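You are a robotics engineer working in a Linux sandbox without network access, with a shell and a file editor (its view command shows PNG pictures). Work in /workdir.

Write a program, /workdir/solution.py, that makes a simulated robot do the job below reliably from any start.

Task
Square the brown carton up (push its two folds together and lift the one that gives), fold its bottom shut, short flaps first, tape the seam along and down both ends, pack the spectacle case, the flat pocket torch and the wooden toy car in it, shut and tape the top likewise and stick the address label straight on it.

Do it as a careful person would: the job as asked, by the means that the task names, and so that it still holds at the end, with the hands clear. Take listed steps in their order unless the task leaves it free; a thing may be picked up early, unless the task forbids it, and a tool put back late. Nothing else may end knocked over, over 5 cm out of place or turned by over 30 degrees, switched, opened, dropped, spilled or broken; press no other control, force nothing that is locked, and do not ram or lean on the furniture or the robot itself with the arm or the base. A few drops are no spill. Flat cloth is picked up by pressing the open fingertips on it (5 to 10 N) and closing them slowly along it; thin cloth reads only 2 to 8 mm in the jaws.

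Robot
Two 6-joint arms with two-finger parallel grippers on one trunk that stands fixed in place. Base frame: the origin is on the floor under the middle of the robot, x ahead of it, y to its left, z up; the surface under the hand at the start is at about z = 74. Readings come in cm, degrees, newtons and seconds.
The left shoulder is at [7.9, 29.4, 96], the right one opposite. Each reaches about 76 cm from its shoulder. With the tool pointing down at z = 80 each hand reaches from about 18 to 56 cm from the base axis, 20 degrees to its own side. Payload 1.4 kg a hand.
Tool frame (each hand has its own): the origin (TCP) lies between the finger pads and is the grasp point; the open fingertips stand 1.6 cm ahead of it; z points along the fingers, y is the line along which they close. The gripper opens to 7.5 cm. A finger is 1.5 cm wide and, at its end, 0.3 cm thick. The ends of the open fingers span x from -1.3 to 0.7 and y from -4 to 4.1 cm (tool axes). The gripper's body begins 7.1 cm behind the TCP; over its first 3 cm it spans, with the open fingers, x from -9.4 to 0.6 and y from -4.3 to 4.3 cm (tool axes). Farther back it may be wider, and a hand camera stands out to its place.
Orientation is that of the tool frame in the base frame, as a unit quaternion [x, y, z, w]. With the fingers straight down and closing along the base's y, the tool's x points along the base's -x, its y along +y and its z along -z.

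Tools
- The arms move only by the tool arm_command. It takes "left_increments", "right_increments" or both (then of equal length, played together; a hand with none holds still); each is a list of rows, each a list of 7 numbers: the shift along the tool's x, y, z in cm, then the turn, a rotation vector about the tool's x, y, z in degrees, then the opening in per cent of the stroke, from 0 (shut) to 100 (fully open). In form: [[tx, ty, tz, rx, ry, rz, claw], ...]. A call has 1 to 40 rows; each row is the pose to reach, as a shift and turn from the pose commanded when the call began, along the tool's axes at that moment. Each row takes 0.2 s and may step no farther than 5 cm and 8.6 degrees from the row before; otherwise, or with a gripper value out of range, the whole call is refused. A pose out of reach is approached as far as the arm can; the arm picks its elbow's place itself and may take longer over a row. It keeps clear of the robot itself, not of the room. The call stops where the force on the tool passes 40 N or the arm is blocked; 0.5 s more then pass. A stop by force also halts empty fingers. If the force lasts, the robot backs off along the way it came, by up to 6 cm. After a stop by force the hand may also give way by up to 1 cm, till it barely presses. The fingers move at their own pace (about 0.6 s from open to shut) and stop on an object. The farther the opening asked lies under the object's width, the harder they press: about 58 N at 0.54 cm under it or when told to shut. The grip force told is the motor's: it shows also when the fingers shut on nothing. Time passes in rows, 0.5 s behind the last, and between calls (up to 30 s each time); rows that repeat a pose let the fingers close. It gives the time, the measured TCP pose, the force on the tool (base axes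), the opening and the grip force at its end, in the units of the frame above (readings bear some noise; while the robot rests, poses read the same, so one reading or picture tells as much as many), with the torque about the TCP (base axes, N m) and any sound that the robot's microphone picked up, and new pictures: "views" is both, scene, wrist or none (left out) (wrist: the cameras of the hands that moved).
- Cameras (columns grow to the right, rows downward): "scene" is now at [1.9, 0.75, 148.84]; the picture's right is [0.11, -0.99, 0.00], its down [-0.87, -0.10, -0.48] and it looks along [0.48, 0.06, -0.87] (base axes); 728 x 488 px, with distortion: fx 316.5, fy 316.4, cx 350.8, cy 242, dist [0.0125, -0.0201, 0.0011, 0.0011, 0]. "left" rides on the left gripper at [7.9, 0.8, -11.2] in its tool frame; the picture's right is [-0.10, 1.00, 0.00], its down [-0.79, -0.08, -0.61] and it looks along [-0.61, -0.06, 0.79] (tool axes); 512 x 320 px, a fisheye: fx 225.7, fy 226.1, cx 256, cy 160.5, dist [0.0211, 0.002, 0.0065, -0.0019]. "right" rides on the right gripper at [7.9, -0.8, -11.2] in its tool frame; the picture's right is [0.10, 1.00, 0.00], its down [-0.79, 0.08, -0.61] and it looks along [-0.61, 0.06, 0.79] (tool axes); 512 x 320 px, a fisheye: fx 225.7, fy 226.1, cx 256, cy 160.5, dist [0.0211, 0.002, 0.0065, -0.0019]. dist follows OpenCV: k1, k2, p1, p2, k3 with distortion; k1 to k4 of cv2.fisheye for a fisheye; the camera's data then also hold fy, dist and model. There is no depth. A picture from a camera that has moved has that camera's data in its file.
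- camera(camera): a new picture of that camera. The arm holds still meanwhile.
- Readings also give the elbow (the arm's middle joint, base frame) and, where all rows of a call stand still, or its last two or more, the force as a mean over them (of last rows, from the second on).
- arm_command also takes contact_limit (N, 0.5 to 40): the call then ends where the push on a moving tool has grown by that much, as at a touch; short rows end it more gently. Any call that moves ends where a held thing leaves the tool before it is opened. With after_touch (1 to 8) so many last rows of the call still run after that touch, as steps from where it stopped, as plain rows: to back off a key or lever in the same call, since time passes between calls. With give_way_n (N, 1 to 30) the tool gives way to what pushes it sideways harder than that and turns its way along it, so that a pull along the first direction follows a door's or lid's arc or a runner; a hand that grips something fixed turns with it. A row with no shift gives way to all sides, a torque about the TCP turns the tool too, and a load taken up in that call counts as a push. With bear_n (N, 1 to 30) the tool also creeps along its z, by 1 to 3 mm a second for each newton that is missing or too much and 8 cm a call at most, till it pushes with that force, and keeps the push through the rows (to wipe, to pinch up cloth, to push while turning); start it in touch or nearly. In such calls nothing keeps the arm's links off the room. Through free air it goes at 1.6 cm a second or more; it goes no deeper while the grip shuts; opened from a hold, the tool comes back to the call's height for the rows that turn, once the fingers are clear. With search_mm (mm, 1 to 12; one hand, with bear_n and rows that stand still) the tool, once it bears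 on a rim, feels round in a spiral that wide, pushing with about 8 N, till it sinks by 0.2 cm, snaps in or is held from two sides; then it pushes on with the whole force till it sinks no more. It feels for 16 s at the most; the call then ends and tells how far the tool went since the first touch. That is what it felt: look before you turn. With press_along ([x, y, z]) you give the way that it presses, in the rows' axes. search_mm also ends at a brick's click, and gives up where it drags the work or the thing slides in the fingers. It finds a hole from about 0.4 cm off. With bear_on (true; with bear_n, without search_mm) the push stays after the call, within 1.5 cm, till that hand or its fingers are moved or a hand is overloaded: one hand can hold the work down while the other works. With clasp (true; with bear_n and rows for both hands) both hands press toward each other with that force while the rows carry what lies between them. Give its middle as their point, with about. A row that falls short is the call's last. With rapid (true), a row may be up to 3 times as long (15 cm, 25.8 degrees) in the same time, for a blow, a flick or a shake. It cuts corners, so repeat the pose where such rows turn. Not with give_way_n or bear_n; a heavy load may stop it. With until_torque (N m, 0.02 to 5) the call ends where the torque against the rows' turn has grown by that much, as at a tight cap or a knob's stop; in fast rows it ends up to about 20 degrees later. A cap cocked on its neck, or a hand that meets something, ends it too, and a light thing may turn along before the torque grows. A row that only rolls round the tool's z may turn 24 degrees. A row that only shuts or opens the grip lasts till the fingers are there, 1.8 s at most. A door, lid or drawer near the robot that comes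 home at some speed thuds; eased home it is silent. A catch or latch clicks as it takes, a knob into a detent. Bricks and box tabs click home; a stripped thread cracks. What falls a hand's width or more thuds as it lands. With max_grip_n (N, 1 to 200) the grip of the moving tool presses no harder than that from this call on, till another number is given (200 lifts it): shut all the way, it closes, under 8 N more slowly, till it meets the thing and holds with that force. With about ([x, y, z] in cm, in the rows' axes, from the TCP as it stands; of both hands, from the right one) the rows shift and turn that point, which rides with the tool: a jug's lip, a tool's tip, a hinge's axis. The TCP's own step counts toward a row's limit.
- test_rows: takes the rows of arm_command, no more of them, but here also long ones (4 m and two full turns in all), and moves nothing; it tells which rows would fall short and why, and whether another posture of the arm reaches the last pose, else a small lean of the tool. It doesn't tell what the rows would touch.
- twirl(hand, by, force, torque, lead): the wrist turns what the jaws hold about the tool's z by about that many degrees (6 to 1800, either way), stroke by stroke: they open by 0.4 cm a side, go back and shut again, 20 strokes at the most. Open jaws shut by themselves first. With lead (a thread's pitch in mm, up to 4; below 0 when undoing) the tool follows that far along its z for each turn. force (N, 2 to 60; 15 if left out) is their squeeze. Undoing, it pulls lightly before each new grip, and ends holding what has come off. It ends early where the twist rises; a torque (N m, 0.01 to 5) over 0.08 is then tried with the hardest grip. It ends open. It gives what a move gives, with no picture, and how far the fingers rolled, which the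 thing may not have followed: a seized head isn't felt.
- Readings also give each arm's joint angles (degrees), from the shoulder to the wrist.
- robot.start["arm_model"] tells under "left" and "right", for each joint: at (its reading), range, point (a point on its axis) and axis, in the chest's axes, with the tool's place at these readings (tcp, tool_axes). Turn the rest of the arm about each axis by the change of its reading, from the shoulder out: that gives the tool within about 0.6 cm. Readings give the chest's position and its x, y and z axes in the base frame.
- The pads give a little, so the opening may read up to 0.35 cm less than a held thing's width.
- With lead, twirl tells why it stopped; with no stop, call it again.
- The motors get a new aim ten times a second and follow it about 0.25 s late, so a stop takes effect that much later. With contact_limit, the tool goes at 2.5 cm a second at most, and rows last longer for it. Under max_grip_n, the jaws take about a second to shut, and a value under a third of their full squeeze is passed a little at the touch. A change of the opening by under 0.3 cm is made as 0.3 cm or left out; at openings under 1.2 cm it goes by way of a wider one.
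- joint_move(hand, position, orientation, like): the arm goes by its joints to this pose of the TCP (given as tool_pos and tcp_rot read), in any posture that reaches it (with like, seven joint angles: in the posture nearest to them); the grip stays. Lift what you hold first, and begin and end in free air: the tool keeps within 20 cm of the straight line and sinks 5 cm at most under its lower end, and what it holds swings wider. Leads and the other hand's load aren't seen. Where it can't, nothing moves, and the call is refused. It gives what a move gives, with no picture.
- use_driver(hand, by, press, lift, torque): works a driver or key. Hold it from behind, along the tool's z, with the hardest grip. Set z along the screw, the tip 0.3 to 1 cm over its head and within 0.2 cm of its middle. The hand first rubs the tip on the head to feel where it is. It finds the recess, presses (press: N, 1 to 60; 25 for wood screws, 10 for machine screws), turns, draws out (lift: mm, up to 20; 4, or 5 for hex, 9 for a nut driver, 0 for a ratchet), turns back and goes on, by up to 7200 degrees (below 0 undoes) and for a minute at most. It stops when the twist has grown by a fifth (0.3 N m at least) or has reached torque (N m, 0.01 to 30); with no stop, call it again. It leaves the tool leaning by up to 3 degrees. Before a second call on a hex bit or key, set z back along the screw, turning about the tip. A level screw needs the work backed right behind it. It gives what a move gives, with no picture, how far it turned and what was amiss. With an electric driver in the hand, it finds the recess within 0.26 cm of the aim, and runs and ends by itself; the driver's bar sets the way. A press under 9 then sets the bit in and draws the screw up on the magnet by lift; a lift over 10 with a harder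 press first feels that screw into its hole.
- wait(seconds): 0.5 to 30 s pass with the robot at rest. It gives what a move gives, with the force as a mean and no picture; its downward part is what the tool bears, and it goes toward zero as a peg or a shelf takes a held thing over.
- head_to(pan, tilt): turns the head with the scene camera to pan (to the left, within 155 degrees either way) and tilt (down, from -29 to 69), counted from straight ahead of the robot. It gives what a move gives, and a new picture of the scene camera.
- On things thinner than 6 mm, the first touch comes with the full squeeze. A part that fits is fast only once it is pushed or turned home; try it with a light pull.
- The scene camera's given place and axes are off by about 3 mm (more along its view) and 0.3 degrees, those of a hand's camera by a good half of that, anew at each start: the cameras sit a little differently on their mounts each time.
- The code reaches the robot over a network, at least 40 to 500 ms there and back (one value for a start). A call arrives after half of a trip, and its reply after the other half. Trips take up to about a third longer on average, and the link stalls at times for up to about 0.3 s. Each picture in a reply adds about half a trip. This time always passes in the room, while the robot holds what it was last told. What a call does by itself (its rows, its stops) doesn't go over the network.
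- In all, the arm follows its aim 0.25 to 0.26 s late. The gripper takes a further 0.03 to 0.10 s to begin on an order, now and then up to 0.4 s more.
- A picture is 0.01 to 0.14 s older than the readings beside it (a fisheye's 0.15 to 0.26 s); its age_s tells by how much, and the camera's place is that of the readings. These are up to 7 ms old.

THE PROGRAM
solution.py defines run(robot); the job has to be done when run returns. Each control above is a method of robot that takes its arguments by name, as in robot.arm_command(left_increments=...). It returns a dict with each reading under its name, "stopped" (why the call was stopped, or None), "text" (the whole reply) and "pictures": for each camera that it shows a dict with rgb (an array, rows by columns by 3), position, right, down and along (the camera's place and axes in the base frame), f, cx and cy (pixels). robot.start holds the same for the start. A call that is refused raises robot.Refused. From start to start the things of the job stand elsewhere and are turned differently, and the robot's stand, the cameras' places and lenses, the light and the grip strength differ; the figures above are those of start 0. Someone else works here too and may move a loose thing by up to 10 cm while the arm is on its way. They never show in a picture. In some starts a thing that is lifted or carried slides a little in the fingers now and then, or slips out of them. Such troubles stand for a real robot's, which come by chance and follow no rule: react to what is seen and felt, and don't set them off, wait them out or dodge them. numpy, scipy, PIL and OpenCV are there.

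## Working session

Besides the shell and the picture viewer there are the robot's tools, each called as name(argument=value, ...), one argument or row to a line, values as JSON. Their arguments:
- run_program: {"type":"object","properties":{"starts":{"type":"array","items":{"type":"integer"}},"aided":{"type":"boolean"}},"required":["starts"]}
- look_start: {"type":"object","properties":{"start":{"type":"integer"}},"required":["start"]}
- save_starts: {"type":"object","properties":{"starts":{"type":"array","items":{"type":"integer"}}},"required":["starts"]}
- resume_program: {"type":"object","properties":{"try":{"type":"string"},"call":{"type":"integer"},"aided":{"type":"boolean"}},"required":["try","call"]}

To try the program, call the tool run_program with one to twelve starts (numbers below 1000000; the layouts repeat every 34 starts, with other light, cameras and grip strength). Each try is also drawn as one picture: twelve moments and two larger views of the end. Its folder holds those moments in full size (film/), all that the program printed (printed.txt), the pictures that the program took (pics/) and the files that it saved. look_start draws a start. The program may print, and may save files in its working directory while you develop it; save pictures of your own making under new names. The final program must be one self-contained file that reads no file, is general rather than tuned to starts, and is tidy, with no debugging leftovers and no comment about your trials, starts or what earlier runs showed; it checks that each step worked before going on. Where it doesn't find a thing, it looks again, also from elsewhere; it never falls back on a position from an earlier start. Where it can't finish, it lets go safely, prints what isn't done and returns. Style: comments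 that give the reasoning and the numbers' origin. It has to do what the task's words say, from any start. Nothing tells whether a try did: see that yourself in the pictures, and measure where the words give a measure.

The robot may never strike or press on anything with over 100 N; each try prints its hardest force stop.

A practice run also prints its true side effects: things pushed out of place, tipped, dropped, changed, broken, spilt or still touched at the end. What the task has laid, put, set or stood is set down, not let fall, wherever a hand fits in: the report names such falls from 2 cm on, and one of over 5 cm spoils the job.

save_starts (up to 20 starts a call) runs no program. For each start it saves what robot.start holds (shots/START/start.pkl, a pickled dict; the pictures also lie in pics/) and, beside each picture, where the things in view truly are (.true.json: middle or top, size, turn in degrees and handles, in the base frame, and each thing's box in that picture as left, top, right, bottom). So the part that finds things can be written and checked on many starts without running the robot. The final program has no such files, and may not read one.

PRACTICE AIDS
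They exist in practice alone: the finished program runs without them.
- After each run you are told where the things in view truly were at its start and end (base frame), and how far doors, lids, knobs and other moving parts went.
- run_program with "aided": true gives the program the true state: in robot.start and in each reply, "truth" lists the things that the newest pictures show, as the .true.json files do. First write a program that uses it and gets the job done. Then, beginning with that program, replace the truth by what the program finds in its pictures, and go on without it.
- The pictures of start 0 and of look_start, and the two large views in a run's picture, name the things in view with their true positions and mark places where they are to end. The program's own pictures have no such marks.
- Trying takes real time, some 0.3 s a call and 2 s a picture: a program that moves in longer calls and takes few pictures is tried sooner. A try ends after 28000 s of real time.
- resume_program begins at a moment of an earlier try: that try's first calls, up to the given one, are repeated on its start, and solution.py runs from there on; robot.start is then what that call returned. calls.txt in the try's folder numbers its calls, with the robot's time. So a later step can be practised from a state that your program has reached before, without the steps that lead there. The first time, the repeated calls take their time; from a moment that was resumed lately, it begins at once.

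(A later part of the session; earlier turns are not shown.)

View /tmp/m1.png

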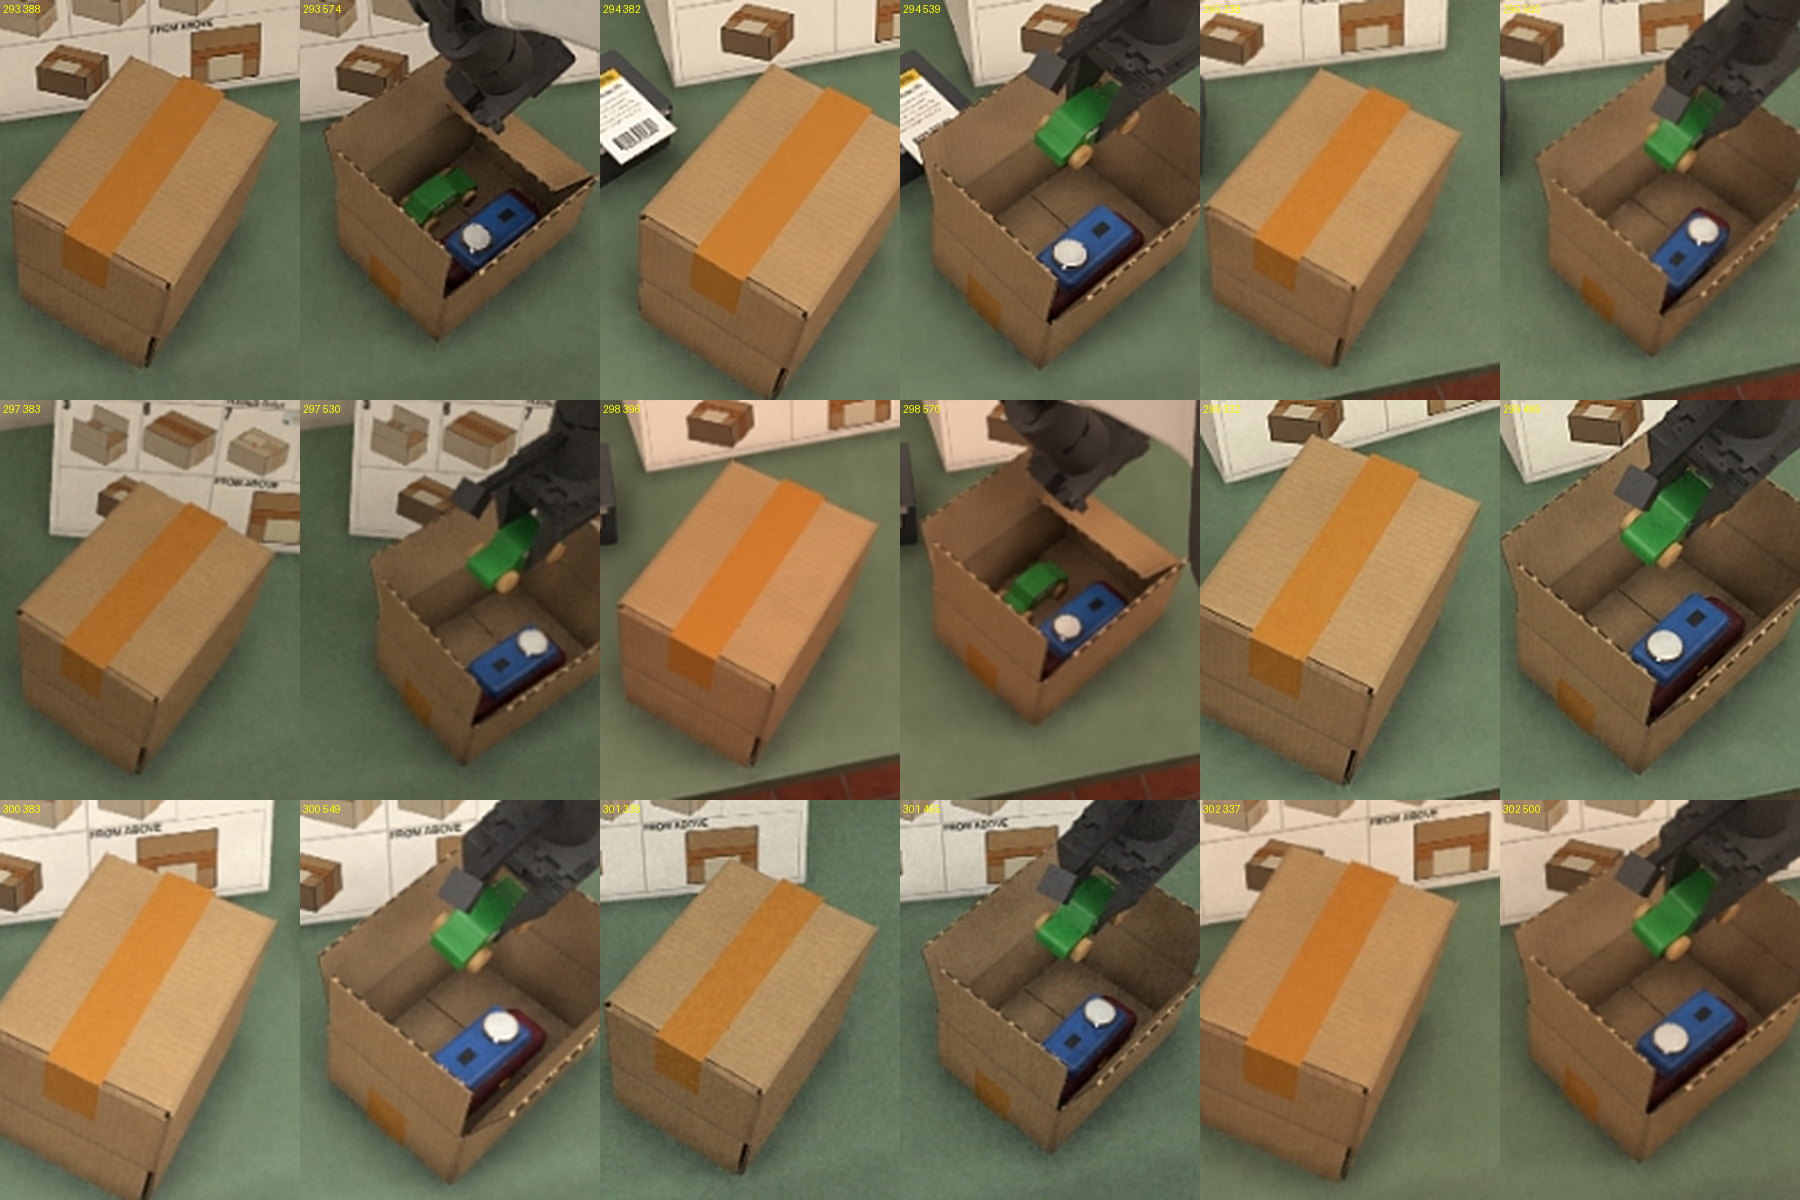

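```bash
cd /workdir && cmp solution.py /tmp/solution_110.py && echo "identical to the tested build" && wc -l solution.py && python3 -c "import ast;ast.parse(open('solution.py').read());print('parses')" && grep -nE "open\(|pickle|np\.load|imread|imwrite|\"truth\"|'truth'" solution.py | head; grep -nE "^(import|from) " solution.py
```

```text
identical to the tested build
3520 solution.py
parses
10:import contextlib
11:import itertools
12:import math
13:import re
14:from collections import namedtuple
15:from functools import lru_cache, partial
17:import numpy as np
18:import cv2
19:from scipy.ndimage import binary_fill_holes
20:from scipy.optimize import minimize
21:from scipy.spatial.transform import Rotation as Rot
```

```bash
cd /workdir && ls -la --time-style=full-iso | head -60; echo ---; timeout 60 grep -rIlE "00:43|16:28|deadline|You have until" --include='*.txt' --include='*.md' . 2>/dev/null | head; echo ---; ls -ld --time-style=full-iso /tmp/solution_*.py | tail -20
```

```text
total 244
drwxr-xr-x  10 agent agent   4096 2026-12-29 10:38:45.633094260 +0000 .
drwxr-xr-x  22 root  root    4096 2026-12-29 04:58:31.236325454 +0000 ..
drwxr-xr-x   2 agent agent   4096 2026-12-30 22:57:08.828150372 +0000 __pycache__
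-rwxr-xr-x   1 agent agent    310 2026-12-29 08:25:21.946140767 +0000 build
-rwxr-xr-x   1 agent agent     86 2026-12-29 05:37:07.692410119 +0000 last
drwxr-xr-x   2 agent agent   4096 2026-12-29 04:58:30.020325410 +0000 pics
-rwxr-xr-x   1 agent agent     81 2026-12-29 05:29:23.523901408 +0000 py
drwxr-xr-x 378 agent agent  16384 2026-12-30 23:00:37.393856303 +0000 runs
drwxr-xr-x  42 agent agent   4096 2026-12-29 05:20:23.216373406 +0000 shots
-rwxr-xr-x   1 agent agent    179 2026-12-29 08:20:12.304559853 +0000 show
-rw-r--r--   1 agent agent 167295 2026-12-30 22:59:26.463338189 +0000 solution.py
drwxr-xr-x   2 agent agent   4096 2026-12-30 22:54:05.184392638 +0000 src
drwxr-xr-x   3 agent agent   4096 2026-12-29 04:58:30.013033056 +0000 start0
drwxr-xr-x   2 agent agent   4096 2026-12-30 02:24:46.615146152 +0000 tools
drwxr-xr-x   2 agent agent   4096 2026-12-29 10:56:57.805111502 +0000 view
---
---
-rw-r--r-- 1 agent agent 158726 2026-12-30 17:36:16.285344163 +0000 /tmp/solution_097.py
-rw-r--r-- 1 agent agent 163074 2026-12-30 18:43:35.455138040 +0000 /tmp/solution_101.py
-rw-r--r-- 1 agent agent 165866 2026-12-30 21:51:50.349705463 +0000 /tmp/solution_104.py
-rw-r--r-- 1 agent agent 167295 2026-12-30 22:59:44.323641394 +0000 /tmp/solution_110.py
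```

```bash
cd /workdir; echo ---; ls -ltr --time-style=long-iso runs | awk '{print $6,$7,$8}' | awk '$1=="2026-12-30" && $2>="14:30" && $2<="18:00"' | tail -40
```

```text
---
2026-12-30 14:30 094_start246
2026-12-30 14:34 094_start247
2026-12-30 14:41 095_start32
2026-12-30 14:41 095_start246
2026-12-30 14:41 095_start248
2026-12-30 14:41 095_start18
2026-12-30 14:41 095_start23
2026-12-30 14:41 095_start25
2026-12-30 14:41 095_start244
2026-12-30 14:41 095_start22
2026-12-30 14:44 096_start23
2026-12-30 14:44 096_start248
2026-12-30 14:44 096_start246
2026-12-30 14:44 096_start25
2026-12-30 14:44 096_start244
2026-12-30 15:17 097_start262
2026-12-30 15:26 097_start270
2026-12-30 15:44 097_start265
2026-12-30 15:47 097_start269
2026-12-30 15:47 097_start264
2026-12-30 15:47 097_start267
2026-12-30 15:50 097_start268
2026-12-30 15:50 097_start266
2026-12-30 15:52 097_start259
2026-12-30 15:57 097_start263
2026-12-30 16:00 097_start260
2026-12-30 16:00 097_start261
```

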